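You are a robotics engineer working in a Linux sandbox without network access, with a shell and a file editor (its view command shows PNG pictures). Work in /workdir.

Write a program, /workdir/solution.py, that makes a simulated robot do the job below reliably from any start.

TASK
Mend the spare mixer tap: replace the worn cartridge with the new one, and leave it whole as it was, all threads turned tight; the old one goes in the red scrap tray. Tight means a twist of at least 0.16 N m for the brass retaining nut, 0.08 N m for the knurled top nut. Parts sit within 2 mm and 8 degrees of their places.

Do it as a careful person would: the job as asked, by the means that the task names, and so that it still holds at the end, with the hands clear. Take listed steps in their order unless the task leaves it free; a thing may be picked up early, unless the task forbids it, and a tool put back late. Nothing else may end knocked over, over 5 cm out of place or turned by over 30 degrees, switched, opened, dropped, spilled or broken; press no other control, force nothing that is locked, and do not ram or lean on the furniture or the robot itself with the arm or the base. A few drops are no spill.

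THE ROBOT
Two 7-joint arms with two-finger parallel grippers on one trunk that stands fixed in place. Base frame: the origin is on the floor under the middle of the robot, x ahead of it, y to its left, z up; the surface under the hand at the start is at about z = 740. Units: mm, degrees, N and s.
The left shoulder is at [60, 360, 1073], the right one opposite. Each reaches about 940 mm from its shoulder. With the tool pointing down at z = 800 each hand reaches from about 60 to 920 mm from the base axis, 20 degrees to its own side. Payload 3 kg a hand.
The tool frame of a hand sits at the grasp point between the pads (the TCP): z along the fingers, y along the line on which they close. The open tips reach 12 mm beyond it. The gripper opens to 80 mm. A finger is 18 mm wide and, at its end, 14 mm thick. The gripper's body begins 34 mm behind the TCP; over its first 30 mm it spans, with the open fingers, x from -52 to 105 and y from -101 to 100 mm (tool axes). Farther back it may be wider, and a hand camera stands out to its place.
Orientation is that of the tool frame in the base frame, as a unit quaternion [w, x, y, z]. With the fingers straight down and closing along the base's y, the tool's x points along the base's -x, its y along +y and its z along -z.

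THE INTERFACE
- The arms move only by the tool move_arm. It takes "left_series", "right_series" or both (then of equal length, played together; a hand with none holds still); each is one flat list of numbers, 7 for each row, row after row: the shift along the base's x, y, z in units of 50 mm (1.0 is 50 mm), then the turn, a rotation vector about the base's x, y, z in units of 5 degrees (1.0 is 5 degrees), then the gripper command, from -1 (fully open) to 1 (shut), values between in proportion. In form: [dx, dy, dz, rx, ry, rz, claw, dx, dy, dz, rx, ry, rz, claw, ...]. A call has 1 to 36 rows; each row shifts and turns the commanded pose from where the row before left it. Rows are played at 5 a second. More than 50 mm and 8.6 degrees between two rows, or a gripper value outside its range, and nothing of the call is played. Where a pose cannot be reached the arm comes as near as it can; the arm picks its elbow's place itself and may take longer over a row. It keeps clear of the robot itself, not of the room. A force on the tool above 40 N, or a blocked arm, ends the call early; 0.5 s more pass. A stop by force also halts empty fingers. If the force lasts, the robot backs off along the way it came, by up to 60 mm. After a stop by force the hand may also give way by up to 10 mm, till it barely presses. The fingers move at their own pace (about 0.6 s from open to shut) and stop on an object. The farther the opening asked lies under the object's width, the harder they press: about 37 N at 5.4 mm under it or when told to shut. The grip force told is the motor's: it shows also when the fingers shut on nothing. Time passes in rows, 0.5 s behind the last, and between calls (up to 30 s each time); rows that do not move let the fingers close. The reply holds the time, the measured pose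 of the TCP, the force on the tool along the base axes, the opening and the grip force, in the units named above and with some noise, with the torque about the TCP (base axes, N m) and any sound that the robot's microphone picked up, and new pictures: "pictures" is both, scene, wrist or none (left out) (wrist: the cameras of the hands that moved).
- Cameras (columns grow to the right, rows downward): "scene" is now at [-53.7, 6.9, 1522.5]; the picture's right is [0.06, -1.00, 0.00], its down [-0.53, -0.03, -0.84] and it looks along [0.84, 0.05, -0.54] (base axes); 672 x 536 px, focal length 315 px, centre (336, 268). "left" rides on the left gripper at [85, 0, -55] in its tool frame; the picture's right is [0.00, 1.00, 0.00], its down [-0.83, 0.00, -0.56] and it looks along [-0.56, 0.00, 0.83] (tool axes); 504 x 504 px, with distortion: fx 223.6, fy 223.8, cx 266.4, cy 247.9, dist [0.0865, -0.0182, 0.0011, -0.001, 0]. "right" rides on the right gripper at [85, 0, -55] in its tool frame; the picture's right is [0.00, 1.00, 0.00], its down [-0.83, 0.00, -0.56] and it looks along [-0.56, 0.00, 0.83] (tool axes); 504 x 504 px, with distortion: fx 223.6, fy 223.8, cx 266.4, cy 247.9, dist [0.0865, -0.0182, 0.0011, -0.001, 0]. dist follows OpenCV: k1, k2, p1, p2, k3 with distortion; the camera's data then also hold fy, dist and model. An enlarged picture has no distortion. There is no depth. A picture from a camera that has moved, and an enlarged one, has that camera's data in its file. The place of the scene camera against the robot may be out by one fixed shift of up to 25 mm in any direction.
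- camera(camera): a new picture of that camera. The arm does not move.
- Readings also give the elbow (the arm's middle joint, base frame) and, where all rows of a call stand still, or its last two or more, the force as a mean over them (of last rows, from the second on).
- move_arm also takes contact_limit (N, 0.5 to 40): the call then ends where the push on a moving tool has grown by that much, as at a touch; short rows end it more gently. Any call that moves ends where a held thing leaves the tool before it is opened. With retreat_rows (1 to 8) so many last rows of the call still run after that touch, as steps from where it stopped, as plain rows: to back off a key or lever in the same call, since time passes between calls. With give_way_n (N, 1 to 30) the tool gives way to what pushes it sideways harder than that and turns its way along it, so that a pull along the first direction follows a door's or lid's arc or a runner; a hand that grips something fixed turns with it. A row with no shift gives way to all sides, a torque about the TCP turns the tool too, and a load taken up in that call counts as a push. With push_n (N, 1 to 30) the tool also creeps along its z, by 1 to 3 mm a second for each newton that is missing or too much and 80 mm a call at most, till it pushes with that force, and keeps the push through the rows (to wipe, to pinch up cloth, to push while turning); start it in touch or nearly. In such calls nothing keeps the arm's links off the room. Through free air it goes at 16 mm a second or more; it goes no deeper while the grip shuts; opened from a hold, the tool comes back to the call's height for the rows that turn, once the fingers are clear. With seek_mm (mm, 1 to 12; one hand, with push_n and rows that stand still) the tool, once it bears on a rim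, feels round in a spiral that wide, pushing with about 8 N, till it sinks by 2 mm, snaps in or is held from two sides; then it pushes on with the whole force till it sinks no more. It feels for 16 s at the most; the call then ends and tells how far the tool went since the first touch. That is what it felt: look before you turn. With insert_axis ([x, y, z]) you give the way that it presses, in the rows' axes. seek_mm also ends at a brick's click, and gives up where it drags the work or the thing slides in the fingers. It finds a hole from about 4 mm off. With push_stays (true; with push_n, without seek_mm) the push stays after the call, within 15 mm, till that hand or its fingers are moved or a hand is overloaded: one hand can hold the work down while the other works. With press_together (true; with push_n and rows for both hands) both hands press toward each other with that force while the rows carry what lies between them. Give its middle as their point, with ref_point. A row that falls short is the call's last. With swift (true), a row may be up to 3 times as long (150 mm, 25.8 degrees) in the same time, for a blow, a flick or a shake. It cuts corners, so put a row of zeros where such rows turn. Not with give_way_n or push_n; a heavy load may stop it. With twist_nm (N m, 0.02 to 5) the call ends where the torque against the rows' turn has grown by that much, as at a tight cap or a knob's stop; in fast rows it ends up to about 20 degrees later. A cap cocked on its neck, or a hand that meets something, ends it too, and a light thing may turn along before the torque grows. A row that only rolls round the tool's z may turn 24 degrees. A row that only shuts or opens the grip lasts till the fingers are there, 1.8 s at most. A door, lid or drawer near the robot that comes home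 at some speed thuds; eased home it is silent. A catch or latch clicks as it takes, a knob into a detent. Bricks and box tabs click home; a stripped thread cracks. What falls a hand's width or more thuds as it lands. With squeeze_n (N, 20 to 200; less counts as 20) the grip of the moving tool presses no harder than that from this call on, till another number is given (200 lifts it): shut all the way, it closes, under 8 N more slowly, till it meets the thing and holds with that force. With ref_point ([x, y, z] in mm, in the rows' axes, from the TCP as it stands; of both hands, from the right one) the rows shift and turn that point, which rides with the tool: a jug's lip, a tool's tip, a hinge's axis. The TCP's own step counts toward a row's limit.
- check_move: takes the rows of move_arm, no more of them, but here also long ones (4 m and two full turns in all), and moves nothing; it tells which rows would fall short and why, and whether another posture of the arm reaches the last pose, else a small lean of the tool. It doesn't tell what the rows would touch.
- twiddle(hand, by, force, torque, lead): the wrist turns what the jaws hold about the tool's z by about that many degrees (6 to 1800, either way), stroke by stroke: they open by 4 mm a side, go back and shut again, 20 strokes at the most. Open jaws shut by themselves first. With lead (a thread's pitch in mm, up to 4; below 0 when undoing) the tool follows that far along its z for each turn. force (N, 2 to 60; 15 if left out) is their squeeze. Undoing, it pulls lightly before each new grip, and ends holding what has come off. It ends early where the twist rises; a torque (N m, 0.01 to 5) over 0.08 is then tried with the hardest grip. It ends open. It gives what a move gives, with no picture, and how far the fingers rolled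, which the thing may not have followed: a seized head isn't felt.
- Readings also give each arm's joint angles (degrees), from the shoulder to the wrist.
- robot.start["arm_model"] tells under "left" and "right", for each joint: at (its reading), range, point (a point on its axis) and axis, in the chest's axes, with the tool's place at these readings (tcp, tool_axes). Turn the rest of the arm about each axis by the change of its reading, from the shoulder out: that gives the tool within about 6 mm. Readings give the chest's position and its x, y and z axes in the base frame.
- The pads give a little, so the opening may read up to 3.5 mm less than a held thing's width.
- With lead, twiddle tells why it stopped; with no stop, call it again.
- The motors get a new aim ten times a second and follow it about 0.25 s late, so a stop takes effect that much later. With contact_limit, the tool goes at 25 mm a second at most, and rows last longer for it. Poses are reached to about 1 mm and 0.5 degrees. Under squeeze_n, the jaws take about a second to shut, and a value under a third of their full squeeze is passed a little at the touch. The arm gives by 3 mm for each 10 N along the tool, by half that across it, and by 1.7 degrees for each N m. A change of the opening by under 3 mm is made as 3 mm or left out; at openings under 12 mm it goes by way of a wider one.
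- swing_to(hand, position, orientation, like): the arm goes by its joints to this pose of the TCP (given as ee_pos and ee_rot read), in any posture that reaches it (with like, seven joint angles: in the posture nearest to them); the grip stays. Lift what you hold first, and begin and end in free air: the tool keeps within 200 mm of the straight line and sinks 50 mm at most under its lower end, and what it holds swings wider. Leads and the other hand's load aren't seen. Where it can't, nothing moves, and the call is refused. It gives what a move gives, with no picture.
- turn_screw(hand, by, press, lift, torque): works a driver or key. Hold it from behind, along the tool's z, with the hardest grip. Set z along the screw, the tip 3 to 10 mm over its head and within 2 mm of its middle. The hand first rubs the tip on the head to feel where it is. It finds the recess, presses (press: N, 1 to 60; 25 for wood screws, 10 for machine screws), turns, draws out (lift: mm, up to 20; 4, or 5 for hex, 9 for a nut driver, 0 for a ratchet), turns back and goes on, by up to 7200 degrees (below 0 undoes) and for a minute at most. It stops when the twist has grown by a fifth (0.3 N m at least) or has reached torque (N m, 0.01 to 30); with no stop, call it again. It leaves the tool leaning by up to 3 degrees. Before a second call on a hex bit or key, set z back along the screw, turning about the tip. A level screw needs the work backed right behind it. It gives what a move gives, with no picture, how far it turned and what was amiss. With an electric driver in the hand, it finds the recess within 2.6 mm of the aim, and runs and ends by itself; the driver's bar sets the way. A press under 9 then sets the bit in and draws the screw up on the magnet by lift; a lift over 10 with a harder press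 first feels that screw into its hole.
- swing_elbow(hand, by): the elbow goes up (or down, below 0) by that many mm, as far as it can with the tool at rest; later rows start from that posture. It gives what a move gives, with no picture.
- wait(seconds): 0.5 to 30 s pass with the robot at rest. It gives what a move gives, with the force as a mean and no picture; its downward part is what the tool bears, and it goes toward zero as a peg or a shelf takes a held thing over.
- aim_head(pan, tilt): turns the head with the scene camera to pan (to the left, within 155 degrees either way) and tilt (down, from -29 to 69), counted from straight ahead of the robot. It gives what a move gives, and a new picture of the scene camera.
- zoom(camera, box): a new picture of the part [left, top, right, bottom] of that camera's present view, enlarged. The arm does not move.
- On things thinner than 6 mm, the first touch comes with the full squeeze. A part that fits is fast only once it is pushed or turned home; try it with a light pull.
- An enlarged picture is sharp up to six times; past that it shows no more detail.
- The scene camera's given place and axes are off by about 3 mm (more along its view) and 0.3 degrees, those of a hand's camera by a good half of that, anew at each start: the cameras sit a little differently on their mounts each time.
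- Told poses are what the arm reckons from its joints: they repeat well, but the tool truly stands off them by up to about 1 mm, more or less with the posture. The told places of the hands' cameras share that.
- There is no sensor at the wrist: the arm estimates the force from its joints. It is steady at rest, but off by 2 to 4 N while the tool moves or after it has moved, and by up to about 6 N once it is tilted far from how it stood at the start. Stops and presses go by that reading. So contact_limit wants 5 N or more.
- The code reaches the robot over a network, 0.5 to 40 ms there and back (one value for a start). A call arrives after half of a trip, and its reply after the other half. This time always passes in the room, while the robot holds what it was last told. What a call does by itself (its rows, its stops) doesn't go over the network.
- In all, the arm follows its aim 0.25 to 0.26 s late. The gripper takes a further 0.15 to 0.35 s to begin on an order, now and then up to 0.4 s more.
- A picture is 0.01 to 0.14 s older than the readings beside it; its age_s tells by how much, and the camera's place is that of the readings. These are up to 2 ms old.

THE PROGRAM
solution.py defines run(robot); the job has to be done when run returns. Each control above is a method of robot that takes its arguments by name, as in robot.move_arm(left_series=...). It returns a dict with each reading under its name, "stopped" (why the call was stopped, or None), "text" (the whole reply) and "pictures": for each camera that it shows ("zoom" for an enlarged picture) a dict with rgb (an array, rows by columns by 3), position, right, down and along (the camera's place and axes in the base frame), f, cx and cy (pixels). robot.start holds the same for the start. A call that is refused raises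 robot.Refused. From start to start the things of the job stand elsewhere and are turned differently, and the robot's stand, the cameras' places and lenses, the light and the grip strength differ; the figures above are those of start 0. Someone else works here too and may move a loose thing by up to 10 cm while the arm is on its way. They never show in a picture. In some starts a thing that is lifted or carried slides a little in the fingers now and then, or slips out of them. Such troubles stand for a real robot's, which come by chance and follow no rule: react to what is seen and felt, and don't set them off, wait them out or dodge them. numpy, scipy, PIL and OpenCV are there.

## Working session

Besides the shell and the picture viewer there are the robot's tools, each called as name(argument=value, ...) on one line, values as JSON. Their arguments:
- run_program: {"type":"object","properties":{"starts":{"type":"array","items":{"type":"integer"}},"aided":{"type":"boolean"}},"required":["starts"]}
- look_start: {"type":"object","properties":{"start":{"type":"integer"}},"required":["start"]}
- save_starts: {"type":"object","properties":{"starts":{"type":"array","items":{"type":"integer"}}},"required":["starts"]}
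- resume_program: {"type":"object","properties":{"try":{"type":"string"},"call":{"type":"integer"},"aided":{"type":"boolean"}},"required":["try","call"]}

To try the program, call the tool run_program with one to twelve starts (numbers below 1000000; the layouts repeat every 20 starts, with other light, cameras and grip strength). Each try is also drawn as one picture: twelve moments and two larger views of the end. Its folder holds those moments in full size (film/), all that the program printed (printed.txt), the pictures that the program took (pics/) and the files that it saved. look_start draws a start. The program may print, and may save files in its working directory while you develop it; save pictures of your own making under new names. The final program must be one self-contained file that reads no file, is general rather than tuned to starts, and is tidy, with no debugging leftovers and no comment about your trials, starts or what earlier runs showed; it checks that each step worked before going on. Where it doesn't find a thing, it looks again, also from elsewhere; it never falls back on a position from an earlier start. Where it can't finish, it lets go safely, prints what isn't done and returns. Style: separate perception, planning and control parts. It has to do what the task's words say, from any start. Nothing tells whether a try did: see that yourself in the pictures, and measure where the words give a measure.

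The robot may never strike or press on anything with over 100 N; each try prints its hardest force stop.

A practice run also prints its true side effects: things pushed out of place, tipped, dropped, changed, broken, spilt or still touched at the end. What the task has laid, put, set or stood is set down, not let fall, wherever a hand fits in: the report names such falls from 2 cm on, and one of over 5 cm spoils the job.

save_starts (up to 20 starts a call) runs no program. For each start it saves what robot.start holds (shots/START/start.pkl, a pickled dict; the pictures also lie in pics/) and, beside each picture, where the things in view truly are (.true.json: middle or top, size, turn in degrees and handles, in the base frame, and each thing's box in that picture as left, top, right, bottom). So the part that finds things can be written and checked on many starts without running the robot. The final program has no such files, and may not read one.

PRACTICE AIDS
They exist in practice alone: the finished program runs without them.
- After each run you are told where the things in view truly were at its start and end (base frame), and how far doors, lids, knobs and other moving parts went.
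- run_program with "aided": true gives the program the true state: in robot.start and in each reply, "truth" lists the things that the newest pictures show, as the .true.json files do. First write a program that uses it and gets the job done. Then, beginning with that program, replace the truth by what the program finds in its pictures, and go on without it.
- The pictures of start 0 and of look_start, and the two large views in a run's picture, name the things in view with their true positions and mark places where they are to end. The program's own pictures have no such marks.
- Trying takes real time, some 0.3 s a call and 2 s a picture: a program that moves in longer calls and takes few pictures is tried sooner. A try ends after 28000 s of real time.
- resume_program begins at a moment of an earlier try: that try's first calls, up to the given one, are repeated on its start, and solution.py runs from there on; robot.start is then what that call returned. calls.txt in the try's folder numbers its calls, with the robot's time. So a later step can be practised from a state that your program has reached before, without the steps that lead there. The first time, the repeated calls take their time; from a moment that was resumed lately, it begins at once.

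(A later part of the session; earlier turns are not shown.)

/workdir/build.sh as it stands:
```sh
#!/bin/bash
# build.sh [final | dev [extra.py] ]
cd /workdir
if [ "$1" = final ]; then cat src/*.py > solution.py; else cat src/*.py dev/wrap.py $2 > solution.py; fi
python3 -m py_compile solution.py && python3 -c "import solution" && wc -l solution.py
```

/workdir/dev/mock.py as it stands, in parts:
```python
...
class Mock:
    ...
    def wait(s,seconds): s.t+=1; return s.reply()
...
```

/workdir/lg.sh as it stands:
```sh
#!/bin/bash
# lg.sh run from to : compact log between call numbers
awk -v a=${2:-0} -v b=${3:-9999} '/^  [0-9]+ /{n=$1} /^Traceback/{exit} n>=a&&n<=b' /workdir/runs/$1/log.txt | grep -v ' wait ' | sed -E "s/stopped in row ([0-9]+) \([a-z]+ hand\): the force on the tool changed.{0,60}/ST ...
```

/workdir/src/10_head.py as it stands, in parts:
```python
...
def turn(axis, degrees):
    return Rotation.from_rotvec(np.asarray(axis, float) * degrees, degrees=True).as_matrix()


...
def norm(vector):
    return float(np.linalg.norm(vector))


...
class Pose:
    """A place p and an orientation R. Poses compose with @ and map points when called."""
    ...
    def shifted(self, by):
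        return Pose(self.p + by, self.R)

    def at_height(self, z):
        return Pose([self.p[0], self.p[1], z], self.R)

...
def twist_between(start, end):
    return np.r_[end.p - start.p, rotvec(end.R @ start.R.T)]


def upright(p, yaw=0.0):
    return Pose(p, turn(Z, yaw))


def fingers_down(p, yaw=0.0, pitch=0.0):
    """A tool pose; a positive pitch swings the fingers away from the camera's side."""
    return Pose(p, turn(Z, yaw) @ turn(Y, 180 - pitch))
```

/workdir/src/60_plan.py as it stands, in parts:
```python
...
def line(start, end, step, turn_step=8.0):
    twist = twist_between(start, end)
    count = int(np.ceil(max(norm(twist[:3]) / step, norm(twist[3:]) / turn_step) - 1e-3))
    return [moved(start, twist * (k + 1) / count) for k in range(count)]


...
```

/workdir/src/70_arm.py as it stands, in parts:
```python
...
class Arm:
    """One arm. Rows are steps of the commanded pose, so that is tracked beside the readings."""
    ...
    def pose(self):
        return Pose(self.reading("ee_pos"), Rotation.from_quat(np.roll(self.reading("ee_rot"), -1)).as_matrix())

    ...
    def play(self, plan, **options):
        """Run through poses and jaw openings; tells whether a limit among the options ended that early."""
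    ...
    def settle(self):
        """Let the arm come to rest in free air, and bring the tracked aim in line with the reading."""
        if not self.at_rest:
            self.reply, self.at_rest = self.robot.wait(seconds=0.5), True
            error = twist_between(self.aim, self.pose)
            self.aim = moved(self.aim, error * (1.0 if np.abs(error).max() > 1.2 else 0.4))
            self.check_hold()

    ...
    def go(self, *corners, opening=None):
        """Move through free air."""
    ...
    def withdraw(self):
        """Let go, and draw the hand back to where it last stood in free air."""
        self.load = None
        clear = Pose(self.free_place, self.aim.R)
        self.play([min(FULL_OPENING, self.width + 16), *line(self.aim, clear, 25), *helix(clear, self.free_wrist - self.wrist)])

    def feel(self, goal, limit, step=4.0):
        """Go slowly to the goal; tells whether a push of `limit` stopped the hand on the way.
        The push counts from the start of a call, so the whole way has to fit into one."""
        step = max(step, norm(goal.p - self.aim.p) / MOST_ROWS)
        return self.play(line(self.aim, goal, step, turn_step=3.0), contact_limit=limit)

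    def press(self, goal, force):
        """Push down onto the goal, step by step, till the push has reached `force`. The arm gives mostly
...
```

```bash
cd /workdir && for r in 037 038 039; do echo == $r; W=200 ./lg.sh ${r}_start48 | head -30; done; W=200 ./lg.sh 036_start48 700 730
```

```text
== 037
 1 camera taken
 2 l n1 t 1271.8 [411.1 173.7 803.4] yaw -2.5 tilt 0.4 q7 32.6 F [0.4, 1.8, -0.5] Tz -0.01 w 40.6 g 0.1 
 3 camera taken
 5 camera taken
 7 camera taken
 9 camera taken
 10 l n1 t 1275.5 [410.8 173.2 816.9] yaw -2.5 tilt 0.3 q7 31.1 F [0.9, 0.6, -1.9] Tz -0.09 w 40.6 g 0.0 
 11 camera taken
 12 l n1 t 1276.2 [411.4 173.8 831.2] yaw -2.5 tilt 0.4 q7 29.2 F [1.2, 1.5, -1.3] Tz -0.15 w 40.6 g 0.0 
 13 camera taken
 14 l n1 t 1277.0 [411.5 173.4 845.4] yaw -2.5 tilt 0.4 q7 27.7 F [0.5, 1.6, 0.3] Tz 0.04 w 40.6 g 0.1 
 15 camera taken
 16 l n1 t 1277.7 [411.2 173.1 859.7] yaw -2.5 tilt 0.3 q7 26.3 F [0.9, 2.2, -0.9] Tz -0.2 w 40.6 g 0.1 
 17 camera taken
== 038
 1 l n4 t 1272.4 [410.3 173.9 831.4] yaw -5.8 tilt 0.0 q7 25.2 F [1.5, 1.4, -0.5] Tz -0.09 w 40.6 g 0.0 
 2 camera taken
 4 camera taken
 5 l n3 t 1274.9 [412.9 173.5 862.8] yaw -6.7 tilt 0.5 q7 20.6 F [0.2, 2.1, -2.1] Tz -0.19 w 65.5 g 0.0 
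 6 camera taken
== 039
 1 l n2 t 1271.8 [409.8 202.3 832.8] yaw -2.5 tilt 0.5 q7 22.5 F [1.2, 0.9, -1.4] Tz -0.02 w 24.4 g 37.0 
 2 l n5 cl: 10 t 1273.3 [410.1 202.5 807.5] yaw -2.5 tilt 0.5 q7 25.3 F [1.4, 0.8, -1.1] Tz 0.04 w 24.4 g 37.2 
 3 l n24 cl: 7 t 1274.8 [409.9 202.5 803.5] yaw -2.5 tilt 0.5 q7 25.8 F [0.1, 2.3, -0.1] Tz -0.04 w 24.4 g 37.3 [STOPF 5
 4 l n4 t 1276.3 [411. 201.6 831.6] yaw -5.7 tilt 0.4 q7 19.9 F [1.0, 1.2, -1.1] Tz -0.08 w 40.6 g 0.0 
 5 camera taken
 702 l n6 cl: 10 t 1269.3 [411.1 173.4 806. ] yaw -2.5 tilt 0.4 q7 32.4 F [0.0, 0.6, 0.2] Tz 0.02 w 24.4 g 37.2 
 703 l n36 cl: 7 t 1270.9 [412.2 172.8 803.4] yaw -2.5 tilt 0.4 q7 32.6 F [-1.3, 1.1, -0.6] Tz -0.04 w 24.4 g 37.0 [STOPF 5
 704 l n4 t 1272.4 [410. 174.1 831.4] yaw -5.8 tilt 0.0 q7 25.2 F [1.5, 1.4, -0.5] Tz -0.09 w 40.6 g 0.0 
> install new cartridge
> pick_up new cartridge 
 = grip left [413.94 172.87 804.37] yaw -7.0 tilt 0.0 spin, lean [-0. 0.] open 44.8
 706 l n3 t 1273.9 [412.9 173.6 862.7] yaw -6.8 tilt 0.5 q7 20.6 F [1.4, 2.0, -1.9] Tz 0.02 w 65.5 g 0.0 
 #708 fit_part<measure_loose score 0.08 [424.66 170.88 742.78] yaw -5.3 tilt 0.0 
 #708 fit_part<measure_loose score 0.09 [424.76 170.88 742.7 ] yaw -2.4 tilt 0.0 
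! measure left new cartridge the new cartridge is not where it was
> free_hands 
 709 l n2 t 1276.3 [412.9 173.7 862.6] yaw -6.7 tilt 0.7 q7 19.6 F [1.9, 1.6, -1.6] Tz 0.01 w 79.6 g 0.0 
 710 r n2 t 1277.2 [420.1 -418.6 1090.1] yaw 0.3 tilt 0.3 q7 -16.3 F [0.3, 0.7, 0.3] Tz 0.06 w 79.8 g 0.1 
> hunt new cartridge
 truth [([424.0, 208.0, 761.0], -99.0, 46)]
 711 l n8 t 1279.7 [586.2 277.7 1129.7] yaw -2.5 tilt 10.1 q7 5.7 F [0.8, 0.7, -0.2] Tz -0.06 w 65.5 g 0.0 
 714 l n3 t 1281.8 [445.2 253.7 1129.6] yaw -2.9 tilt 25.0 q7 8.8 F [2.1, 1.3, -0.1] Tz 0.0 w 65.5 g 0.1 
 717 l n4 t 1284.2 [420.1 419.7 1090. ] yaw 0.0 tilt 0.2 q7 -6.0 F [1.1, 0.2, -1.2] Tz -0.21 w 65.5 g 0.0 
 718 r n8 t 1287.5 [566.7 -122.8 1129.2] yaw -1.7 tilt 10.4 q7 27.2 F [-0.6, -0.7, 0.4] Tz 0.0 w 65.8 g 0.1 
 721 r n3 t 1290.3 [429.1 -85.1 1129.5] yaw -2.4 tilt 25.2 q7 28.6 F [-0.8, -2.7, -0.8] Tz -0.02 w 65.8 g 0.0 
 724 r n8 t 1293.5 [420. -419.9 1090.1] yaw 0.3 tilt 0.3 q7 -16.2 F [0.1, 0.8, 0.9] Tz 0.21 w 65.8 g 0.0 
 725 l n4 t 1295.0 [428.6 281.5 962.2] yaw -2.6 tilt 0.2 q7 7.5 F [1.3, 1.0, -0.3] Tz -0.12 w 65.5 g 0.0 
 728 l n3 t 1297.1 [422.5 162.4 962.7] yaw -2.5 tilt 0.3 q7 22.2 F [0.9, 2.0, -1.9] Tz -0.25 w 65.5 g 0.1 
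 #727 attempt<<genexpr> score 0.11 [418.15 253.1 757.13] yaw -4.6 tilt 2.3 
 #727 attempt<<genexpr> score 0.10 [404.77 265.44 765.75] yaw -42.4 tilt 88.8 (180 guesses 4.6s)
 #727 attempt<<genexpr> score 0.10 [416.2 239.39 831.21] yaw 7.3 tilt 1.8 
 #727 attempt<fit_stray score 0.26 [430.49 266.55 769.52] yaw -132.9 tilt 35.8 (1092 guesses 24.4s)
 = examined [426.15 222.1 763.43] 0.27 [430.07 266.91 769.3 ] yaw 81.5 tilt 35.5 145
```

```bash
cd /workdir && cat > dev/e1.py <<'EOF'
def _truth(robot,name):
    return [(t['centre'],t['yaw'],t['tilt']) for t in robot.camera(camera='left')['truth'] if name in t['name']][0]
def _run(robot):
    a=Arm(robot,'left'); a.opening=0; rng=np.random.default_rng(0)
    P=[(500,173),(470,173),(440,173),(380,173),(440,300),(380,300),(500,350),(425,250),(395,250),(411,400),(411,300),(411,250),(411,202)]
    for i,xy in enumerate(P):
        p=np.array([*xy,804.])
        g=fingers_down(p,-2.5); a.go(a.aim.shifted(58*Z),g.shifted(58*Z),g.shifted(28*Z))
        a.feel(g.shifted(3*Z),10,5); a.feel(g.shifted(-30*Z),7,1.4)
        a.withdraw(); t=_truth(robot,'new'); print(i,p[:2].round(),t)
        if t[0][2]<788: break
        a.play(line(a.aim,fingers_down([*t[0][:2],804],-2.5),10)+[0.0])
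EOF
./build.sh dev dev/e1.py; grep -n 'set_down\|= grip\|truth' runs/036_start48/log.txt | head -40; grep -n 'n36\|n3[0-9] ' runs/036_start48/log.txt | cut -c1-120 | head -20
```

```text
1915 solution.py
53:> set_down left 
80:> set_down left 
86:! set_down left  the lever slipped out of the fingers
91:   truth [([432.0, 2.0, 761.0], -89.0, 0)]
191:> set_down left 
197:! set_down left  the dome cover slipped out of the fingers
202:   truth [([512.0, 314.0, 758.0], -93.0, 0)]
299:> set_down left 
305:! set_down left  the brass nut slipped out of the fingers
310:   truth [([493.0, -92.0, 758.0], -92.0, 0)]
391:> set_down left 
402:   = grip right [469.61 111.31 804.49] yaw -2.4 tilt 0.0 spin, lean [-0.  0.] open 44.8
406:   = grip right [468.5  111.33 803.51] yaw -3.2 tilt 0.0 spin, lean [-0.  0.] open 44.8
416:> set_down right 
432:   = grip left [711.04 341.55 809.83] yaw 1.7 tilt 0.0 spin, lean [0. 0.] open 44.8
436:   = grip left [710.58 341.6  809.79] yaw 2.2 tilt 0.0 spin, lean [0. 0.] open 44.8
556:> set_down left 
566:   = grip left [413.27 173.32 804.4 ] yaw -2.5 tilt 0.0 spin, lean [0. 0.] open 44.8
570:   = grip left [412.24 173.37 805.09] yaw -3.3 tilt 0.0 spin, lean [0. 0.] open 44.8
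586:   truth [([412.0, 173.0, 790.0], -93.0, 0)]
607:   = grip left [411.99 172.74 804.64] yaw -2.6 tilt 0.0 spin, lean [0. 0.] open 44.8
611:   = grip left [412.4  172.77 804.12] yaw -3.6 tilt 0.0 spin, lean [-0.  0.] open 44.8
691:> set_down left 
701:   = grip left [413.11 173.59 804.44] yaw -6.9 tilt 0.0 spin, lean [-0.  0.] open 44.8
705:   = grip left [412.5  173.65 805.05] yaw -6.9 tilt 0.0 spin, lean [-0.  0.] open 44.8
831:> set_down left 
841:   = grip left [413.94 172.87 804.37] yaw -7.0 tilt 0.0 spin, lean [-0.  0.] open 44.8
851:   truth [([424.0, 208.0, 761.0], -99.0, 46)]
937:   truth [([521.0, 685.0, 745.0], -92.0, 71)]
1033:   = grip left [520.87 693.98 750.22] yaw -92.4 tilt 35.0 spin, lean [ 90. -35.] open 44.8
1037:   = grip left [518.   694.96 750.83] yaw 87.2 tilt 35.0 spin, lean [-90.  35.] open 44.8
1049:   = grip left [518.   694.96 750.83] yaw -92.8 tilt 35.0 spin, lean [ 90. -35.] open 44.8
1059:   truth [([516.0, 592.0, 767.0], 0.0, 90)]
1080:   = grip left [515.79 581.6  769.62] yaw -89.5 tilt 45.7 spin, lean [-20.  45.] open 44.8
1085:   = grip left [516.07 581.56 768.9 ] yaw -89.8 tilt 44.4 spin, lean [-90.  45.] open 44.8
1091:> set_down left 
1101:   = grip left [ 485.16 -236.63  806.15] yaw -0.2 tilt 0.0 spin, lean [ 0. -0.] open 44.8
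1106:   = grip left [ 485.75 -235.94  804.69] yaw -4.6 tilt 0.0 spin, lean [ 0. -0.] open 44.8
1153:> set_down left 
398:  321 move l n36 {'contact_limit': 7} t 872.4 [468.9 111.2 804.6] yaw -3.1 tilt 0.7 q7 36.7 F [0.9, 2.0, 0.7] Tz -0.
422:  344 move r n36 {'contact_limit': 7} t 903.6 [ 701.7 -236.9  806.2] yaw -2.6 tilt 1.0 q7 25.6 F [-0.5, 0.0, 0.5] Tz
472:  391 move l n30  t 950.9 [696.7  70.8 890. ] yaw -1.5 tilt 0.2 q7 25.6 F [-1.6, 1.2, -0.4] Tz -0.28 w 24.8 g 37.2 [
562:  465 move l n36 {'contact_limit': 7} t 1019.7 [412.7 173.2 803.5] yaw -2.8 tilt 1.6 q7 27.6 F [0.5, 1.8, 0.6] Tz -0
648:  543 move l n30  t 1108.5 [699.1  70.7 890. ] yaw 4.4 tilt 0.1 q7 32.7 F [-0.5, 2.5, 1.0] Tz -0.19 w 24.6 g 37.0 ['
697:  582 move l n36 {'contact_limit': 7} t 1150.4 [413.8 173.5 803.6] yaw -2.7 tilt 0.6 q7 30.0 F [-0.1, 1.3, -0.2] Tz 
741:  623 move l n30  t 1190.8 [697.6  70.5 890. ] yaw 0.7 tilt 0.5 q7 29.4 F [-1.5, 3.2, 0.6] Tz 0.03 w 24.8 g 37.2 ['s
782:  658 move l n30  t 1222.4 [697.5  70.1 890. ] yaw 0.2 tilt 0.6 q7 28.8 F [-2.3, 1.7, 1.4] Tz -0.08 w 24.4 g 37.2 ['
822:  692 move l n30  t 1254.2 [695.5  70.  890.2] yaw -0.5 tilt 1.1 q7 28.3 F [2.6, 0.4, 14.5] Tz -0.05 w 24.6 g 37.6 [
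837:  703 move l n36 {'contact_limit': 7} t 1270.9 [412.2 172.8 803.4] yaw -2.5 tilt 0.4 q7 32.6 F [-1.3, 1.1, -0.6] Tz 
1092:  897 move l n35  t 1949.7 [ 485.6 -233.2  828.2] yaw -90.2 tilt 44.9 q7 -70.9 F [1.4, 3.2, -0.8] Tz -0.01 w 25.0 g
1098:  903 move l n36 {'contact_limit': 7} t 1954.2 [ 484.9 -236.9  801.6] yaw -90.2 tilt 42.2 q7 -69.3 F [1.5, 2.5, -1.
1143:  946 move l n30  t 2009.6 [699.1  71.  889.9] yaw 6.7 tilt 0.2 q7 12.4 F [-2.5, -0.3, 3.4] Tz 0.08 w 24.4 g 36.9 [
1159:  957 move l n36 {'contact_limit': 10} t 2043.5 [412.3 172.2 805.7] yaw -2.3 tilt 0.5 q7 58.3 F [0.5, 2.3, -2.3] Tz
1160:  958 move l n36 {'contact_limit': 7} t 2044.9 [412.1 171.9 802.3] yaw -2.4 tilt 0.5 q7 62.9 F [-0.4, 1.4, -1.0] Tz
```

resume_program(try="036_start48", call=715, aided=true)

```text
start 48: the program ran to its end; ended at 1381 s after 78 calls; force stops 0; side effects: bt new is still touched; picture: runs/040_start48/film.png
truly, at the start (base frame, mm): spare mixer tap middle [687.0, 71.0, 813.0], turned -92.0 degrees; new cartridge middle [711.0, 341.0, 795.0], turned -88.0 degrees; tap lever middle [666.0, 72.0, 906.0], turned -92.0 degrees; dome cover middle [698.0, 70.0, 886.0], turned -92.0 degrees; knurled top nut middle [698.0, 70.0, 917.0], turned -92.0 degrees; red scrap tray top [703.0, -237.0, 753.0], turned -105.0 degrees; scrap tray middle [703.0, -237.0, 762.0], turned -105.0 degrees; spares tray middle [711.0, 341.0, 758.0], turned -88.0 degrees
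truly, at the end (base frame, mm): spare mixer tap middle [687.0, 71.0, 813.0], turned -92.0 degrees; new cartridge middle [411.0, 202.0, 790.0], turned -99.0 degrees; tap lever middle [432.0, 2.0, 761.0], turned -89.0 degrees; brass retaining nut middle [493.0, -92.0, 758.0], turned -92.0 degrees; dome cover middle [512.0, 313.0, 758.0], turned -93.0 degrees; knurled top nut middle [503.0, 202.0, 756.0], turned -90.0 degrees; worn cartridge middle [702.0, -238.0, 794.0], turned -92.0 degrees; red scrap tray top [703.0, -237.0, 753.0], turned -105.0 degrees; spares tray middle [711.0, 342.0, 758.0], turned -88.0 degrees
0 [500. 173.] ([507.0, 172.0, 790.0], -98.0, 11)
1 [470. 173.] ([471.0, 172.0, 790.0], -98.0, 11)
2 [440. 173.] ([440.0, 173.0, 790.0], -98.0, 11)
3 [380. 173.] ([381.0, 173.0, 790.0], -98.0, 11)
4 [440. 300.] ([440.0, 300.0, 790.0], -98.0, 11)
5 [380. 300.] ([380.0, 300.0, 790.0], -98.0, 11)
6 [500. 350.] ([500.0, 350.0, 790.0], -98.0, 11)
7 [425. 250.] ([425.0, 250.0, 790.0], -98.0, 11)
8 [395. 250.] ([396.0, 250.0, 790.0], -98.0, 11)
9 [411. 400.] ([411.0, 400.0, 790.0], -99.0, 11)
10 [411. 300.] ([412.0, 300.0, 790.0], -99.0, 11)
11 [411. 250.] ([411.0, 250.0, 790.0], -99.0, 11)
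12 [411. 202.] ([411.0, 202.0, 790.0], -99.0, 11)
```

```bash
cd /workdir && cat > dev/e1.py <<'EOF'
def _truth(robot,name):
    return [(t['centre'],t['yaw'],t['tilt']) for t in robot.camera(camera='left')['truth'] if name in t['name']][0]
def _run(robot):
    a=Arm(robot,'left'); a.opening=0; rng=np.random.default_rng(0)
    a.play([45.0]); t=_truth(robot,'new'); print(t)
    for i in range(30):
        a.play(line(a.aim,fingers_down([*t[0][:2],804],t[1]),10)+[0.0])
        p=np.array([rng.uniform(400,520),rng.uniform(110,350),804])
        g=fingers_down(p,-90+rng.uniform(-12,12)); a.go(a.aim.shifted(58*Z),g.shifted(58*Z),g.shifted(28*Z))
        a.feel(g.shifted(3*Z),10,5); a.feel(g.shifted(-30*Z),7,1.4)
        a.withdraw(); t=_truth(robot,'new'); print(i,p[:2].round(),t)
        if t[0][2]<788: break
EOF
./build.sh dev dev/e1.py
```

```text
1915 solution.py
```

resume_program(try="036_start48", call=715, aided=true)

```text
start 48: the program ran to its end; ended at 1286 s after 8 calls; force stops 0; side effects: none; picture: runs/041_start48/film.png
truly, at the start (base frame, mm): spare mixer tap middle [687.0, 71.0, 813.0], turned -92.0 degrees; new cartridge middle [711.0, 341.0, 795.0], turned -88.0 degrees; tap lever middle [666.0, 72.0, 906.0], turned -92.0 degrees; dome cover middle [698.0, 70.0, 886.0], turned -92.0 degrees; knurled top nut middle [698.0, 70.0, 917.0], turned -92.0 degrees; red scrap tray top [703.0, -237.0, 753.0], turned -105.0 degrees; scrap tray middle [703.0, -237.0, 762.0], turned -105.0 degrees; spares tray middle [711.0, 341.0, 758.0], turned -88.0 degrees
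truly, at the end (base frame, mm): spare mixer tap middle [687.0, 71.0, 813.0], turned -92.0 degrees; new cartridge middle [428.0, 233.0, 761.0], turned -98.0 degrees; tap lever middle [432.0, 2.0, 761.0], turned -89.0 degrees; brass retaining nut middle [493.0, -92.0, 758.0], turned -92.0 degrees; dome cover middle [512.0, 314.0, 758.0], turned -93.0 degrees; knurled top nut middle [503.0, 200.0, 756.0], turned -90.0 degrees; worn cartridge middle [702.0, -238.0, 794.0], turned -92.0 degrees; red scrap tray top [703.0, -237.0, 753.0], turned -105.0 degrees
([418.0, 172.0, 787.0], -98.0, 1)
0 [476. 175.] ([428.0, 233.0, 761.0], -98.0, 46)
```

```bash
cd /workdir && cat > dev/e1.py <<'EOF'
def _truth(robot,name):
    return [(t['centre'],t['yaw'],t['tilt']) for t in robot.camera(camera='left')['truth'] if name in t['name']][0]
def _run(robot):
    a=Arm(robot,'left'); a.opening=0; rng=np.random.default_rng(0)
    for i in range(30):
        p=np.array([rng.uniform(400,520),rng.uniform(110,150),804]); pitch=rng.uniform(-4,4) if i else 11
        g=fingers_down(p,rng.uniform(-12,12),pitch); a.go(a.aim.shifted(58*Z),g.shifted(58*Z),g.shifted(28*Z))
        a.feel(g.shifted(3*Z),10,5); a.feel(g.shifted(-30*Z),7,1.4)
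        a.withdraw(); t=_truth(robot,'new'); print(i,p[:2].round(),round(pitch,1),t)
        if t[0][2]<788: break
        a.play(line(a.aim,fingers_down([*t[0][:2],804],t[1]+90),10)+[0.0])
EOF
./build.sh dev dev/e1.py
```

```text
1914 solution.py
```

resume_program(try="036_start48", call=715, aided=true)

```text
start 48: the program ran to its end; ended at 1286 s after 11 calls; force stops 0; side effects: none; picture: runs/042_start48/film.png
truly, at the start (base frame, mm): spare mixer tap middle [687.0, 71.0, 813.0], turned -92.0 degrees; new cartridge middle [711.0, 341.0, 795.0], turned -88.0 degrees; tap lever middle [666.0, 72.0, 906.0], turned -92.0 degrees; dome cover middle [698.0, 70.0, 886.0], turned -92.0 degrees; knurled top nut middle [698.0, 70.0, 917.0], turned -92.0 degrees; red scrap tray top [703.0, -237.0, 753.0], turned -105.0 degrees; scrap tray middle [703.0, -237.0, 762.0], turned -105.0 degrees; spares tray middle [711.0, 341.0, 758.0], turned -88.0 degrees
truly, at the end (base frame, mm): spare mixer tap middle [687.0, 71.0, 813.0], turned -92.0 degrees; new cartridge middle [421.0, 144.0, 776.0], turned -88.0 degrees; tap lever middle [432.0, 2.0, 761.0], turned -89.0 degrees; brass retaining nut middle [493.0, -92.0, 758.0], turned -92.0 degrees; dome cover middle [512.0, 314.0, 758.0], turned -93.0 degrees; worn cartridge middle [702.0, -238.0, 794.0], turned -92.0 degrees; red scrap tray top [703.0, -237.0, 753.0], turned -105.0 degrees; spares tray middle [711.0, 342.0, 758.0], turned -88.0 degrees
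0 [476. 121.] 11 ([478.0, 122.0, 790.0], -107.0, 11)
1 [402. 143.] 3.3 ([421.0, 144.0, 776.0], -88.0, 0)
```

```bash
cd /workdir && cat > dev/e1.py <<'EOF'
def _truth(robot,name):
    return [t for t in robot.camera(camera='left')['truth'] if name in t['name']][0]
def _run(robot):
    a=Arm(robot,'left'); a.opening=0; rng=np.random.default_rng(0)
    a.play([45.0])
    for i in range(8):
        t=_truth(robot,'new'); print(robot.wait(seconds=0.5)['clock'],t)
EOF
./build.sh dev dev/e1.py
```

```text
1910 solution.py
```

resume_program(try="036_start48", call=715, aided=true)

```text
start 48: the program ran to its end; ended at 1280 s after 17 calls; force stops 1, the hardest at 950 N; side effects: none; picture: runs/043_start48/film.png
truly, at the start (base frame, mm): spare mixer tap middle [687.0, 71.0, 813.0], turned -92.0 degrees; new cartridge middle [711.0, 341.0, 795.0], turned -88.0 degrees; tap lever middle [666.0, 72.0, 906.0], turned -92.0 degrees; dome cover middle [698.0, 70.0, 886.0], turned -92.0 degrees; knurled top nut middle [698.0, 70.0, 917.0], turned -92.0 degrees; red scrap tray top [703.0, -237.0, 753.0], turned -105.0 degrees; scrap tray middle [703.0, -237.0, 762.0], turned -105.0 degrees; spares tray middle [711.0, 341.0, 758.0], turned -88.0 degrees
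truly, at the end (base frame, mm): spare mixer tap middle [687.0, 71.0, 813.0], turned -92.0 degrees; new cartridge middle [614.0, 191.0, 767.0], turned -53.0 degrees; tap lever middle [432.0, 2.0, 761.0], turned -89.0 degrees; brass retaining nut middle [493.0, -92.0, 758.0], turned -92.0 degrees; dome cover middle [512.0, 314.0, 758.0], turned -93.0 degrees; knurled top nut middle [619.0, 165.0, 756.0], turned -150.0 degrees; worn cartridge middle [702.0, -238.0, 794.0], turned -92.0 degrees; red scrap tray top [703.0, -237.0, 753.0], turned -105.0 degrees; spares tray middle [711.0, 342.0, 758.0], turned -88.0 degrees
1272.8 {'name': 'new cartridge', 'centre': [418.0, 172.0, 787.0], 'size': [35.0, 35.0, 82.0], 'yaw': -98.0, 'tilt': 1, 'foot_top_z': [746.0, 828.0]}
1273.8 {'name': 'new cartridge', 'centre': [418.0, 171.0, 776.0], 'size': [35.0, 35.0, 82.0], 'yaw': -98.0, 'tilt': 0, 'foot_top_z': [735.0, 817.0]}
1274.8 {'name': 'new cartridge', 'centre': [418.0, 172.0, 776.0], 'size': [35.0, 35.0, 82.0], 'yaw': -98.0, 'tilt': 0, 'foot_top_z': [735.0, 817.0]}
1275.8 {'name': 'new cartridge', 'centre': [418.0, 171.0, 776.0], 'size': [35.0, 35.0, 82.0], 'yaw': -98.0, 'tilt': 0, 'foot_top_z': [735.0, 817.0]}
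1276.8 {'name': 'new cartridge', 'centre': [586.0, 209.0, 767.0], 'size': [35.0, 35.0, 82.0], 'yaw': 141.0, 'tilt': 90, 'foot_top_z': [744.0, 789.0]}
1277.8 {'name': 'new cartridge', 'centre': [614.0, 191.0, 767.0], 'size': [35.0, 35.0, 82.0], 'yaw': -53.0, 'tilt': 90, 'foot_top_z': [744.0, 790.0]}
1278.8 {'name': 'new cartridge', 'centre': [614.0, 191.0, 767.0], 'size': [35.0, 35.0, 82.0], 'yaw': -53.0, 'tilt': 90, 'foot_top_z': [744.0, 790.0]}
1279.8 {'name': 'new cartridge', 'centre': [614.0, 191.0, 767.0], 'size': [35.0, 35.0, 82.0], 'yaw': -53.0, 'tilt': 90, 'foot_top_z': [744.0, 790.0]}
```

```bash
cd /workdir && sed -n '328,333p' runs/036_start48/calls.txt | cut -c1-100; cat > dev/e1.py <<'EOF'
def _truth(robot,name):
    return [(t['centre'],t['yaw'],t['tilt']) for t in robot.camera(camera='left')['truth'] if name in t['name']][0]
def _run(robot):
    a=Arm(robot,'left'); a.opening=0; rng=np.random.default_rng(0)
    a.play([50.0]); t=_truth(robot,'worn'); print(t)
    for i in range(24):
        a.play(line(a.aim,fingers_down([*t[0][:2],804],-90),10)+[0.0])
        p=np.array([rng.uniform(400,470),rng.uniform(110,150),804]); lean=rng.choice([-1,1])*rng.uniform(3,7)
        g=fingers_down(p,-90+rng.uniform(-8,8))@Pose(0*Z,turn(X,lean)); a.go(a.aim.shifted(58*Z),g.shifted(58*Z),g.shifted(28*Z))
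        a.feel(g.shifted(3*Z),10,5); a.feel(g.shifted(-30*Z),7,1.4)
        a.play([55.0]); t=_truth(robot,'worn'); print(i,p[:2].round(),round(lean,1),t)
        if t[0][2]<788: break
EOF
./build.sh dev dev/e1.py
```

```text
328 869.4 s check_move
329 870.9 s move_arm
330 872.4 s move_arm
331 873.9 s move_arm
332 877.4 s move_arm
333 877.4 s check_move
1915 solution.py
```

resume_program(try="036_start48", call=330, aided=true)

```text
start 48: the program ran to its end; ended at 883 s after 8 calls; force stops 0; side effects: none; picture: runs/044_start48/film.png
truly, at the start (base frame, mm): spare mixer tap middle [687.0, 71.0, 813.0], turned -92.0 degrees; new cartridge middle [711.0, 341.0, 795.0], turned -88.0 degrees; tap lever middle [666.0, 72.0, 906.0], turned -92.0 degrees; dome cover middle [698.0, 70.0, 886.0], turned -92.0 degrees; knurled top nut middle [698.0, 70.0, 917.0], turned -92.0 degrees; red scrap tray top [703.0, -237.0, 753.0], turned -105.0 degrees; scrap tray middle [703.0, -237.0, 762.0], turned -105.0 degrees; spares tray middle [711.0, 341.0, 758.0], turned -88.0 degrees
truly, at the end (base frame, mm): spare mixer tap middle [687.0, 71.0, 813.0], turned -92.0 degrees; tap lever middle [432.0, 2.0, 761.0], turned -89.0 degrees; brass retaining nut middle [493.0, -92.0, 758.0], turned -92.0 degrees; dome cover middle [512.0, 314.0, 758.0], turned -93.0 degrees; knurled top nut middle [503.0, 200.0, 756.0], turned -90.0 degrees; worn cartridge middle [453.0, 121.0, 786.0], turned -88.0 degrees; red scrap tray top [703.0, -237.0, 753.0], turned -105.0 degrees; spares tray middle [711.0, 341.0, 758.0], turned -88.0 degrees; scrap tray middle [703.0, -237.0, 762.0], turned -105.0 degrees
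([469.0, 111.0, 790.0], -93.0, 0)
0 [445. 121.] -3.1 ([453.0, 121.0, 786.0], -88.0, 0)
```

```bash
cd /workdir && ls runs/044_start48/ runs/044_start48/film runs/044_start48/pics | head -60; cat runs/044_start48/log.txt | cut -c1-200
```

```text
runs/044_start48/:
calls.txt
film
film.png
log.txt
pics
printed.txt
solution.py
tape.pkl

runs/044_start48/film:
00_0s.png
01_23s.png
02_48s.png
03_77s.png
04_101s.png
05_131s.png
06_182s.png
07_337s.png
08_472s.png
09_593s.png
10_752s.png
11_883s.png

runs/044_start48/pics:
374_left.json
374_left.png
381_left.json
381_left.png
  1 move l n1  t 873.5 [468.9 111.2 804.4] yaw -3.1 tilt 0.7 q7 36.7 F [1.1, 1.9, 0.3] Tz -0.04 w 49.8 g 0.0 
  2 camera taken
  3 move l n12  t 877.7 [468.9 111.3 804.6] yaw -89.9 tilt 0.1 q7 -38.5 F [0.1, -0.3, -1.0] Tz -0.02 w 24.7 g 36.9 
  4 move l n4  t 879.2 [443.9 120.8 832. ] yaw -84.8 tilt 2.9 q7 -33.1 F [-0.4, 1.6, -1.1] Tz 0.09 w 24.7 g 37.5 
  5 move l n5 {'contact_limit': 10} t 880.7 [443.9 120.8 807.3] yaw -84.8 tilt 2.9 q7 -28.0 F [0.4, 1.4, -0.6] Tz -0.21 w 24.7 g 36.4 
  6 move l n24 {'contact_limit': 7} t 882.2 [444.1 121.3 804.7] yaw -84.8 tilt 2.9 q7 -27.5 F [1.3, 1.6, -1.4] Tz -0.12 w 24.7 g 37.3 ['stopped in row 5 (left hand): the force on the tool changed by a
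  7 move l n1  t 883.3 [444.1 121.3 804.7] yaw -84.8 tilt 2.9 q7 -27.5 F [1.3, 1.5, -1.5] Tz -0.11 w 54.7 g 0.1 
  8 camera taken
```

View /workdir/runs/044_start48/pics/381_left.png

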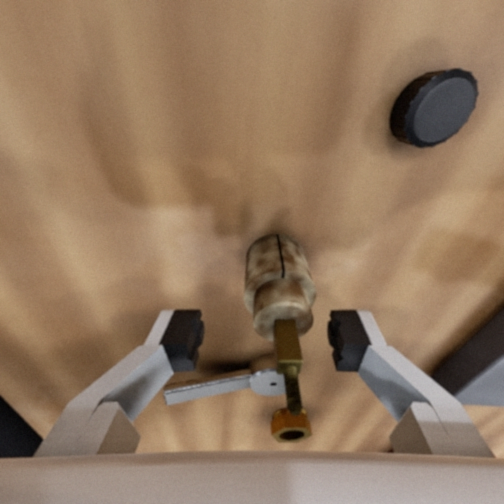

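```bash
cd /workdir && sed -i 's/rng.uniform(400,470),rng.uniform(110,150)/rng.uniform(490,530),rng.uniform(60,130)/' dev/e1.py && ./build.sh dev dev/e1.py
```

```text
1915 solution.py
```

resume_program(try="036_start48", call=330, aided=true)

```text
start 48: the program ran to its end; ended at 883 s after 8 calls; force stops 0; side effects: bt tap is still touched; picture: runs/045_start48/film.png
truly, at the start (base frame, mm): spare mixer tap middle [687.0, 71.0, 813.0], turned -92.0 degrees; new cartridge middle [711.0, 341.0, 795.0], turned -88.0 degrees; tap lever middle [666.0, 72.0, 906.0], turned -92.0 degrees; dome cover middle [698.0, 70.0, 886.0], turned -92.0 degrees; knurled top nut middle [698.0, 70.0, 917.0], turned -92.0 degrees; red scrap tray top [703.0, -237.0, 753.0], turned -105.0 degrees; scrap tray middle [703.0, -237.0, 762.0], turned -105.0 degrees; spares tray middle [711.0, 341.0, 758.0], turned -88.0 degrees
truly, at the end (base frame, mm): spare mixer tap middle [687.0, 71.0, 813.0], turned -92.0 degrees; tap lever middle [432.0, 2.0, 761.0], turned -89.0 degrees; brass retaining nut middle [493.0, -92.0, 758.0], turned -92.0 degrees; dome cover middle [512.0, 314.0, 758.0], turned -93.0 degrees; knurled top nut middle [503.0, 200.0, 756.0], turned -90.0 degrees; worn cartridge middle [525.0, 80.0, 776.0], turned -88.0 degrees; red scrap tray top [703.0, -237.0, 753.0], turned -105.0 degrees; spares tray middle [711.0, 341.0, 758.0], turned -88.0 degrees; scrap tray middle [703.0, -237.0, 762.0], turned -105.0 degrees; leaflet middle [931.0, 81.0, 882.0], turned -93.0 degrees
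([469.0, 111.0, 790.0], -93.0, 0)
0 [515.  79.] -3.1 ([525.0, 80.0, 776.0], -88.0, 0)
```

```bash
cd /workdir && cat > dev/e1.py <<'EOF'
def _truth(robot,name):
    return [(t['centre'],t['yaw'],t['tilt']) for t in robot.camera(camera='left')['truth'] if name in t['name']][0]
SPIN=-90; PRESS=False
def _run(robot):
    a=Arm(robot,'left'); a.opening=0; rng=np.random.default_rng(0)
    a.play([50.0]); t=_truth(robot,'worn'); print(t)
    for i in range(24):
        a.play(line(a.aim,fingers_down([*t[0][:2],804.5],t[1]+90+SPIN),10)); a.settle(); a.play(line(a.aim,fingers_down([*t[0][:2],804.5],t[1]+90+SPIN),10)+[0.0])
        p=np.array([rng.uniform(420,480),rng.uniform(100,140),804.5]); lean=(-1)**i*(i//2)*0.33
        g=fingers_down(p,rng.uniform(-8,8),lean)@upright(0*Z,-SPIN); a.go(a.aim.shifted(58*Z),g.shifted(58*Z),g.shifted(28*Z)); a.settle()
        t0=_truth(robot,'worn')[2]
        a.feel(g.shifted(3*Z),10,5)
        if PRESS: a.press(g,6); a.play(line(a.aim,g.at_height(a.pose.p[2]),5))
        else: a.feel(g.shifted(-30*Z),7,1.4)
        t1=_truth(robot,'worn')[2]; d=twist_between(g,a.pose).round(1)
        a.play([41.0]); t=_truth(robot,'worn'); print(i,p[:2].round(),round(lean,1),t0,t1,d,t)
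        if t[0][2]<788 or t[2]>5: break
EOF
./build.sh dev dev/e1.py
```

```text
1920 solution.py
```

resume_program(try="036_start48", call=330, aided=true)

```text
start 48: the program ran to its end; ended at 1004 s after 148 calls; force stops 1, the hardest at 394 N; side effects: none; picture: runs/046_start48/film.png
truly, at the start (base frame, mm): spare mixer tap middle [687.0, 71.0, 813.0], turned -92.0 degrees; new cartridge middle [711.0, 341.0, 795.0], turned -88.0 degrees; tap lever middle [666.0, 72.0, 906.0], turned -92.0 degrees; dome cover middle [698.0, 70.0, 886.0], turned -92.0 degrees; knurled top nut middle [698.0, 70.0, 917.0], turned -92.0 degrees; red scrap tray top [703.0, -237.0, 753.0], turned -105.0 degrees; scrap tray middle [703.0, -237.0, 762.0], turned -105.0 degrees; spares tray middle [711.0, 341.0, 758.0], turned -88.0 degrees
truly, at the end (base frame, mm): spare mixer tap middle [687.0, 71.0, 813.0], turned -92.0 degrees; tap lever middle [432.0, 2.0, 761.0], turned -89.0 degrees; brass retaining nut middle [493.0, -92.0, 758.0], turned -92.0 degrees; dome cover middle [512.0, 314.0, 758.0], turned -93.0 degrees; knurled top nut middle [508.0, 203.0, 756.0], turned -91.0 degrees; worn cartridge middle [478.0, 179.0, 787.0], turned -91.0 degrees; red scrap tray top [703.0, -237.0, 753.0], turned -105.0 degrees
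([469.0, 111.0, 790.0], -93.0, 0)
0 [458. 111.] 0.0 1 1 [ 0.3 -0.4  0.2 -0.2  0.2  0.1] ([458.0, 111.0, 790.0], -97.0, 0)
1 [421. 133.] 0.0 1 1 [0.  0.7 0.1 0.1 0.1 0. ] ([422.0, 132.0, 790.0], -84.0, 1)
2 [456. 129.] 0.3 1 1 [ 0.2 -0.2  0.2 -0.   0.  -0. ] ([457.0, 130.0, 790.0], -89.0, 0)
3 [476. 133.] -0.3 1 1 [-0.  -0.1  0.3 -0.1 -0.2  0.1] ([477.0, 132.0, 790.0], -98.0, 0)
4 [471. 101.] 0.7 0 0 [ 0.3 -0.4  0.4  0.1  0.2 -0.3] ([472.0, 102.0, 790.0], -87.0, 0)
5 [431. 135.] -0.7 1 1 [-0.  -0.1 -0.4 -0.2  0.1 -0. ] ([430.0, 134.0, 790.0], -89.0, 1)
6 [438. 117.] 1.0 1 1 [ 0.4  0.8  0.5  0.3 -0.1  0. ] ([438.0, 117.0, 790.0], -98.0, 0)
7 [427. 127.] -1.0 2 1 [-0.4 -0.6 -0.4 -0.3 -0.3 -0.1] ([427.0, 127.0, 790.0], -87.0, 1)
8 [457. 115.] 1.3 1 0 [ 0.4 -0.   0.   0.1  0.1 -0.1] ([458.0, 115.0, 790.0], -82.0, 0)
9 [479. 127.] -1.3 1 1 [ 0.5 -0.2 -0.1 -0.2  0.2 -0.1] ([479.0, 128.0, 790.0], -88.0, 1)
10 [461. 116.] 1.7 1 1 [-0.4  0.3 -0.1  0.2 -0.1  0.3] ([462.0, 115.0, 790.0], -96.0, 0)
11 [463. 121.] -1.7 2 2 [ 0.8 -0.   0.3 -0.1 -0.2 -0.1] ([463.0, 122.0, 790.0], -93.0, 0)
12 [449. 136.] 2.0 3 3 [-0.1  0.4  0.3  0.   0.  -0.1] ([452.0, 136.0, 788.0], -83.0, 1)
^^^^
  File "solution.py", line 1279, in play
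    raise Trouble(f"the {self.side} arm was {stopped}")
<run_path>.Trouble: the left arm was stopped in row 2 (left hand): the force on the tool passed its limit at 394 N (the readings are from after the stop); the commanded pose is now the measured one
```

```bash
cd /workdir && cat > dev/e2.py <<'EOF'
def _truth(robot,name):
    return [(t['centre'],t['yaw'],t['tilt']) for t in robot.camera(camera='right')['truth'] if name in t['name']][0]
SPIN=-90; PRESS=False
def _run(robot):
    a=Arm(robot,'right'); a.opening=0; rng=np.random.default_rng(0)
    a.play([50.0]); t=_truth(robot,'worn'); print(t)
    for i in range(16):
        a.play(line(a.aim,fingers_down([*t[0][:2],808.5],t[1]+90+SPIN),10)); a.settle(); a.play(line(a.aim,fingers_down([*t[0][:2],808.5],t[1]+90+SPIN),10)+[0.0])
        p=np.array([rng.uniform(680,710),rng.uniform(-250,-220),808.5]); lean=(-1)**i*(3+i//2)
        g=fingers_down(p,rng.uniform(-8,8),lean)@upright(0*Z,-SPIN); a.go(a.aim.shifted(58*Z),g.shifted(58*Z),g.shifted(28*Z)); a.settle()
        t0=_truth(robot,'worn')[2]
        a.feel(g.shifted(3*Z),10,5)
        if PRESS: a.press(g,6); a.play(line(a.aim,g.at_height(a.pose.p[2]),5))
        else: a.feel(g.shifted(-30*Z),7,1.4)
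        t1=_truth(robot,'worn')[2]; d=twist_between(g,a.pose).round(1)
        a.play([60.0]); t=_truth(robot,'worn'); print(i,p[:2].round(),round(lean,1),t0,t1,d,t)
        if t[0][2]<792: break
EOF
./build.sh dev dev/e2.py
```

```text
1920 solution.py
```

resume_program(try="036_start48", call=353, aided=true)

```text
start 48: the program ran to its end; ended at 1076 s after 178 calls; force stops 0; side effects: none; picture: runs/047_start48/film.png
truly, at the start (base frame, mm): spare mixer tap middle [687.0, 71.0, 813.0], turned -92.0 degrees; new cartridge middle [711.0, 341.0, 795.0], turned -88.0 degrees; tap lever middle [666.0, 72.0, 906.0], turned -92.0 degrees; dome cover middle [698.0, 70.0, 886.0], turned -92.0 degrees; knurled top nut middle [698.0, 70.0, 917.0], turned -92.0 degrees; red scrap tray top [703.0, -237.0, 753.0], turned -105.0 degrees; scrap tray middle [703.0, -237.0, 762.0], turned -105.0 degrees; spares tray middle [711.0, 341.0, 758.0], turned -88.0 degrees
truly, at the end (base frame, mm): spare mixer tap middle [687.0, 71.0, 813.0], turned -92.0 degrees; new cartridge middle [711.0, 341.0, 795.0], turned -88.0 degrees; tap lever middle [432.0, 2.0, 761.0], turned -89.0 degrees; brass retaining nut middle [493.0, -92.0, 758.0], turned -92.0 degrees; dome cover middle [512.0, 314.0, 758.0], turned -93.0 degrees; knurled top nut middle [503.0, 200.0, 756.0], turned -90.0 degrees; worn cartridge middle [706.0, -243.0, 794.0], turned -89.0 degrees; red scrap tray top [703.0, -237.0, 753.0], turned -105.0 degrees; scrap tray middle [703.0, -237.0, 762.0], turned -105.0 degrees; leaflet middle [931.0, 81.0, 882.0], turned -93.0 degrees
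([701.0, -238.0, 794.0], -92.0, 0)
0 [ 699. -242.] 3 2 2 [-0.   0.4  0.  -0.3  0.1 -0. ] ([693.0, -240.0, 794.0], -98.0, 11)
1 [ 680. -226.] -3 6 5 [ 0.5  0.2  0.1  0.1 -0.2 -0. ] ([676.0, -226.0, 794.0], -83.0, 11)
2 [ 698. -228.] 4 14 13 [-0.1 -0.5 -0.5 -0.  -0.1  0.1] ([701.0, -228.0, 794.0], -89.0, 11)
3 [ 708. -226.] -4 5 5 [ 0.   0.   0.9 -0.1  0.1  0. ] ([703.0, -225.0, 794.0], -98.0, 11)
4 [ 706. -249.] 5 14 13 [ 0.2  0.5 -0.6  0.2 -0.1  0.1] ([709.0, -249.0, 794.0], -86.0, 11)
5 [ 685. -224.] -5 4 4 [ 0.4  0.2 -0.4 -0.1 -0.1 -0.1] ([679.0, -224.0, 794.0], -89.0, 11)
6 [ 689. -237.] 6 15 14 [ 0.7 -0.5 -0.3 -0.2 -0.1 -0. ] ([693.0, -238.0, 794.0], -98.0, 11)
7 [ 684. -230.] -6 4 3 [ 0.8 -0.   0.5  0.   0.1 -0.1] ([677.0, -230.0, 794.0], -88.0, 11)
8 [ 698. -238.] 7 17 16 [ 0.  -0.1  0.  -0.  -0.2 -0.2] ([704.0, -239.0, 794.0], -82.0, 11)
9 [ 709. -229.] -7 3 3 [ 0.2 -0.5  1.   0.3  0.1  0.3] ([702.0, -230.0, 794.0], -87.0, 11)
10 [ 701. -238.] 8 16 15 [ 0.3  0.4 -0.3  0.1  0.2  0.1] ([719.0, -240.0, 794.0], -95.0, 5)
11 [ 702. -234.] -8 14 14 [ 0.4  0.2 -0.5 -0.2 -0.   0.1] ([685.0, -234.0, 794.0], -93.0, 7)
12 [ 695. -223.] 9 15 14 [ 0.2  0.2 -0.5 -0.1 -0.2 -0.1] ([712.0, -221.0, 794.0], -83.0, 6)
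13 [ 691. -233.] -9 15 15 [ 0.6 -0.1 -0.3 -0.1 -0.2  0.2] ([674.0, -231.0, 794.0], -93.0, 5)
14 [ 698. -240.] 10 15 15 [ 0.4  0.1 -0.4 -0.2  0.3 -0.2] ([704.0, -241.0, 794.0], -91.0, 11)
15 [ 707. -243.] -10 0 0 [ 0.4 -0.4  0.3  0.2 -0.  -0.1] ([706.0, -243.0, 794.0], -89.0, 0)
```

```bash
cd /workdir && ls shots | head -50 | tr '\n' ' '; ls shots/0 shots/0/pics; python3 - <<'EOF'
import json,glob,pickle,numpy as np
for s in sorted(map(int,__import__('os').listdir('shots'))):
    T={}
    for f in glob.glob(f'shots/{s}/pics/*.true.json'):
        d=json.load(open(f)); d=d if isinstance(d,list) else d.get('things',d)
        for t in d: T[t['name']]=t
    st=pickle.load(open(f'shots/{s}/start.pkl','rb'))
    sh={k:st['chest position']+np.array(st['arm_model'][k]['point'][0])@st['chest axes'] for k in('left','right')}
    g=lambda n:np.array(T[n].get('centre',T[n].get('top'))) if n in T else np.full(3,np.nan)
    tap,tray,new=g('dome cover'),g('scrap tray'),g('new cartridge')
    d=lambda k,p:round(float(np.linalg.norm((p-sh[k])[:2]))) if not np.isnan(p[0]) else -1
    print(s,tap,tray,new,'L tap/tray/new',d('left',tap),d('left',tray),d('left',new),'R',d('right',tap),d('right',tray))
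EOF
```

```text
0 1 2 3 4 5 6 7 8 9 shots/0:
pics
start.pkl

shots/0/pics:
000_left.json
000_left.png
000_left.true.json
000_right.json
000_right.png
000_right.true.json
000_scene.json
000_scene.png
000_scene.true.json
0 [824. 118. 877.] [nan nan nan] [839. 378. 785.] L tap/tray/new 801 -1 779 R 901 -1
1 [734. 178. 872.] [ 751. -114.  747.] [703. 431. 781.] L tap/tray/new 698 838 647 R 862 734
2 [810. 135. 887.] [ 806. -174.  762.] [824. 402. 795.] L tap/tray/new 783 917 765 R 899 769
3 [745. 189. 873.] [ 750. -121.  749.] [747. 453. 782.] L tap/tray/new 706 841 693 R 878 730
4 [823. 120. 867.] [ 811. -179.  742.] [844. 381. 776.] L tap/tray/new 800 924 784 R 901 772
5 [815. 114. 885.] [nan nan nan] [819. 380. 794.] L tap/tray/new 794 -1 759 R 892 -1
6 [753.  75. 875.] [nan nan nan] [754. 346. 784.] L tap/tray/new 749 -1 694 R 818 -1
7 [684.  99. 883.] [ 699. -193.  759.] [692. 387. 792.] L tap/tray/new 676 845 633 R 775 660
8 [698.  71. 882.] [ 703. -237.  758.] [711. 342. 791.] L tap/tray/new 700 877 651 R 770 655
9 [703. 305. 872.] [nan nan nan] [682. 577. 781.] L tap/tray/new 645 -1 659 R 925 -1
```

```bash
cd /workdir && cat > dev/e2.py <<'EOF'
def _truth(robot,name):
    return [(t['centre'],t['yaw'],t['tilt']) for t in robot.camera(camera='right')['truth'] if name in t['name']][0]
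def _run(robot):
    a=Arm(robot,'right'); a.opening=0; rng=np.random.default_rng(0); lean=0
    for i,want in enumerate((10,15,20,25,25,30,30,33,36,39,42)):
        p=np.array([680,-237,806.5])
        g=fingers_down(p,0,want-lean); a.go(a.aim.shifted(28*Z),g.shifted(28*Z)); a.settle()
        t0=_truth(robot,'worn')[2]
        a.feel(g.shifted(5*Z),10,5); a.feel(g.shifted(-30*Z),7,1.4)
        t1=_truth(robot,'worn'); d=twist_between(g,a.pose).round(1)
        a.withdraw(); robot.wait(seconds=3); t=_truth(robot,'worn'); print(i,want,t0,t1,d,t)
        if t[0][2]<792: break
        a.play(line(a.aim,fingers_down([*t[0][:2],808.5],t[1]+90),10)+[0.0])
        a.go(a.aim.shifted(28*Z),a.aim.shifted(28*Z)@Pose(0*Z,turn(Y,-5))); lean=t[2]*(1 if _truth(robot,'worn')[2]>t[2] else -1)
EOF
./build.sh dev dev/e2.py
```

```text
1917 solution.py
```

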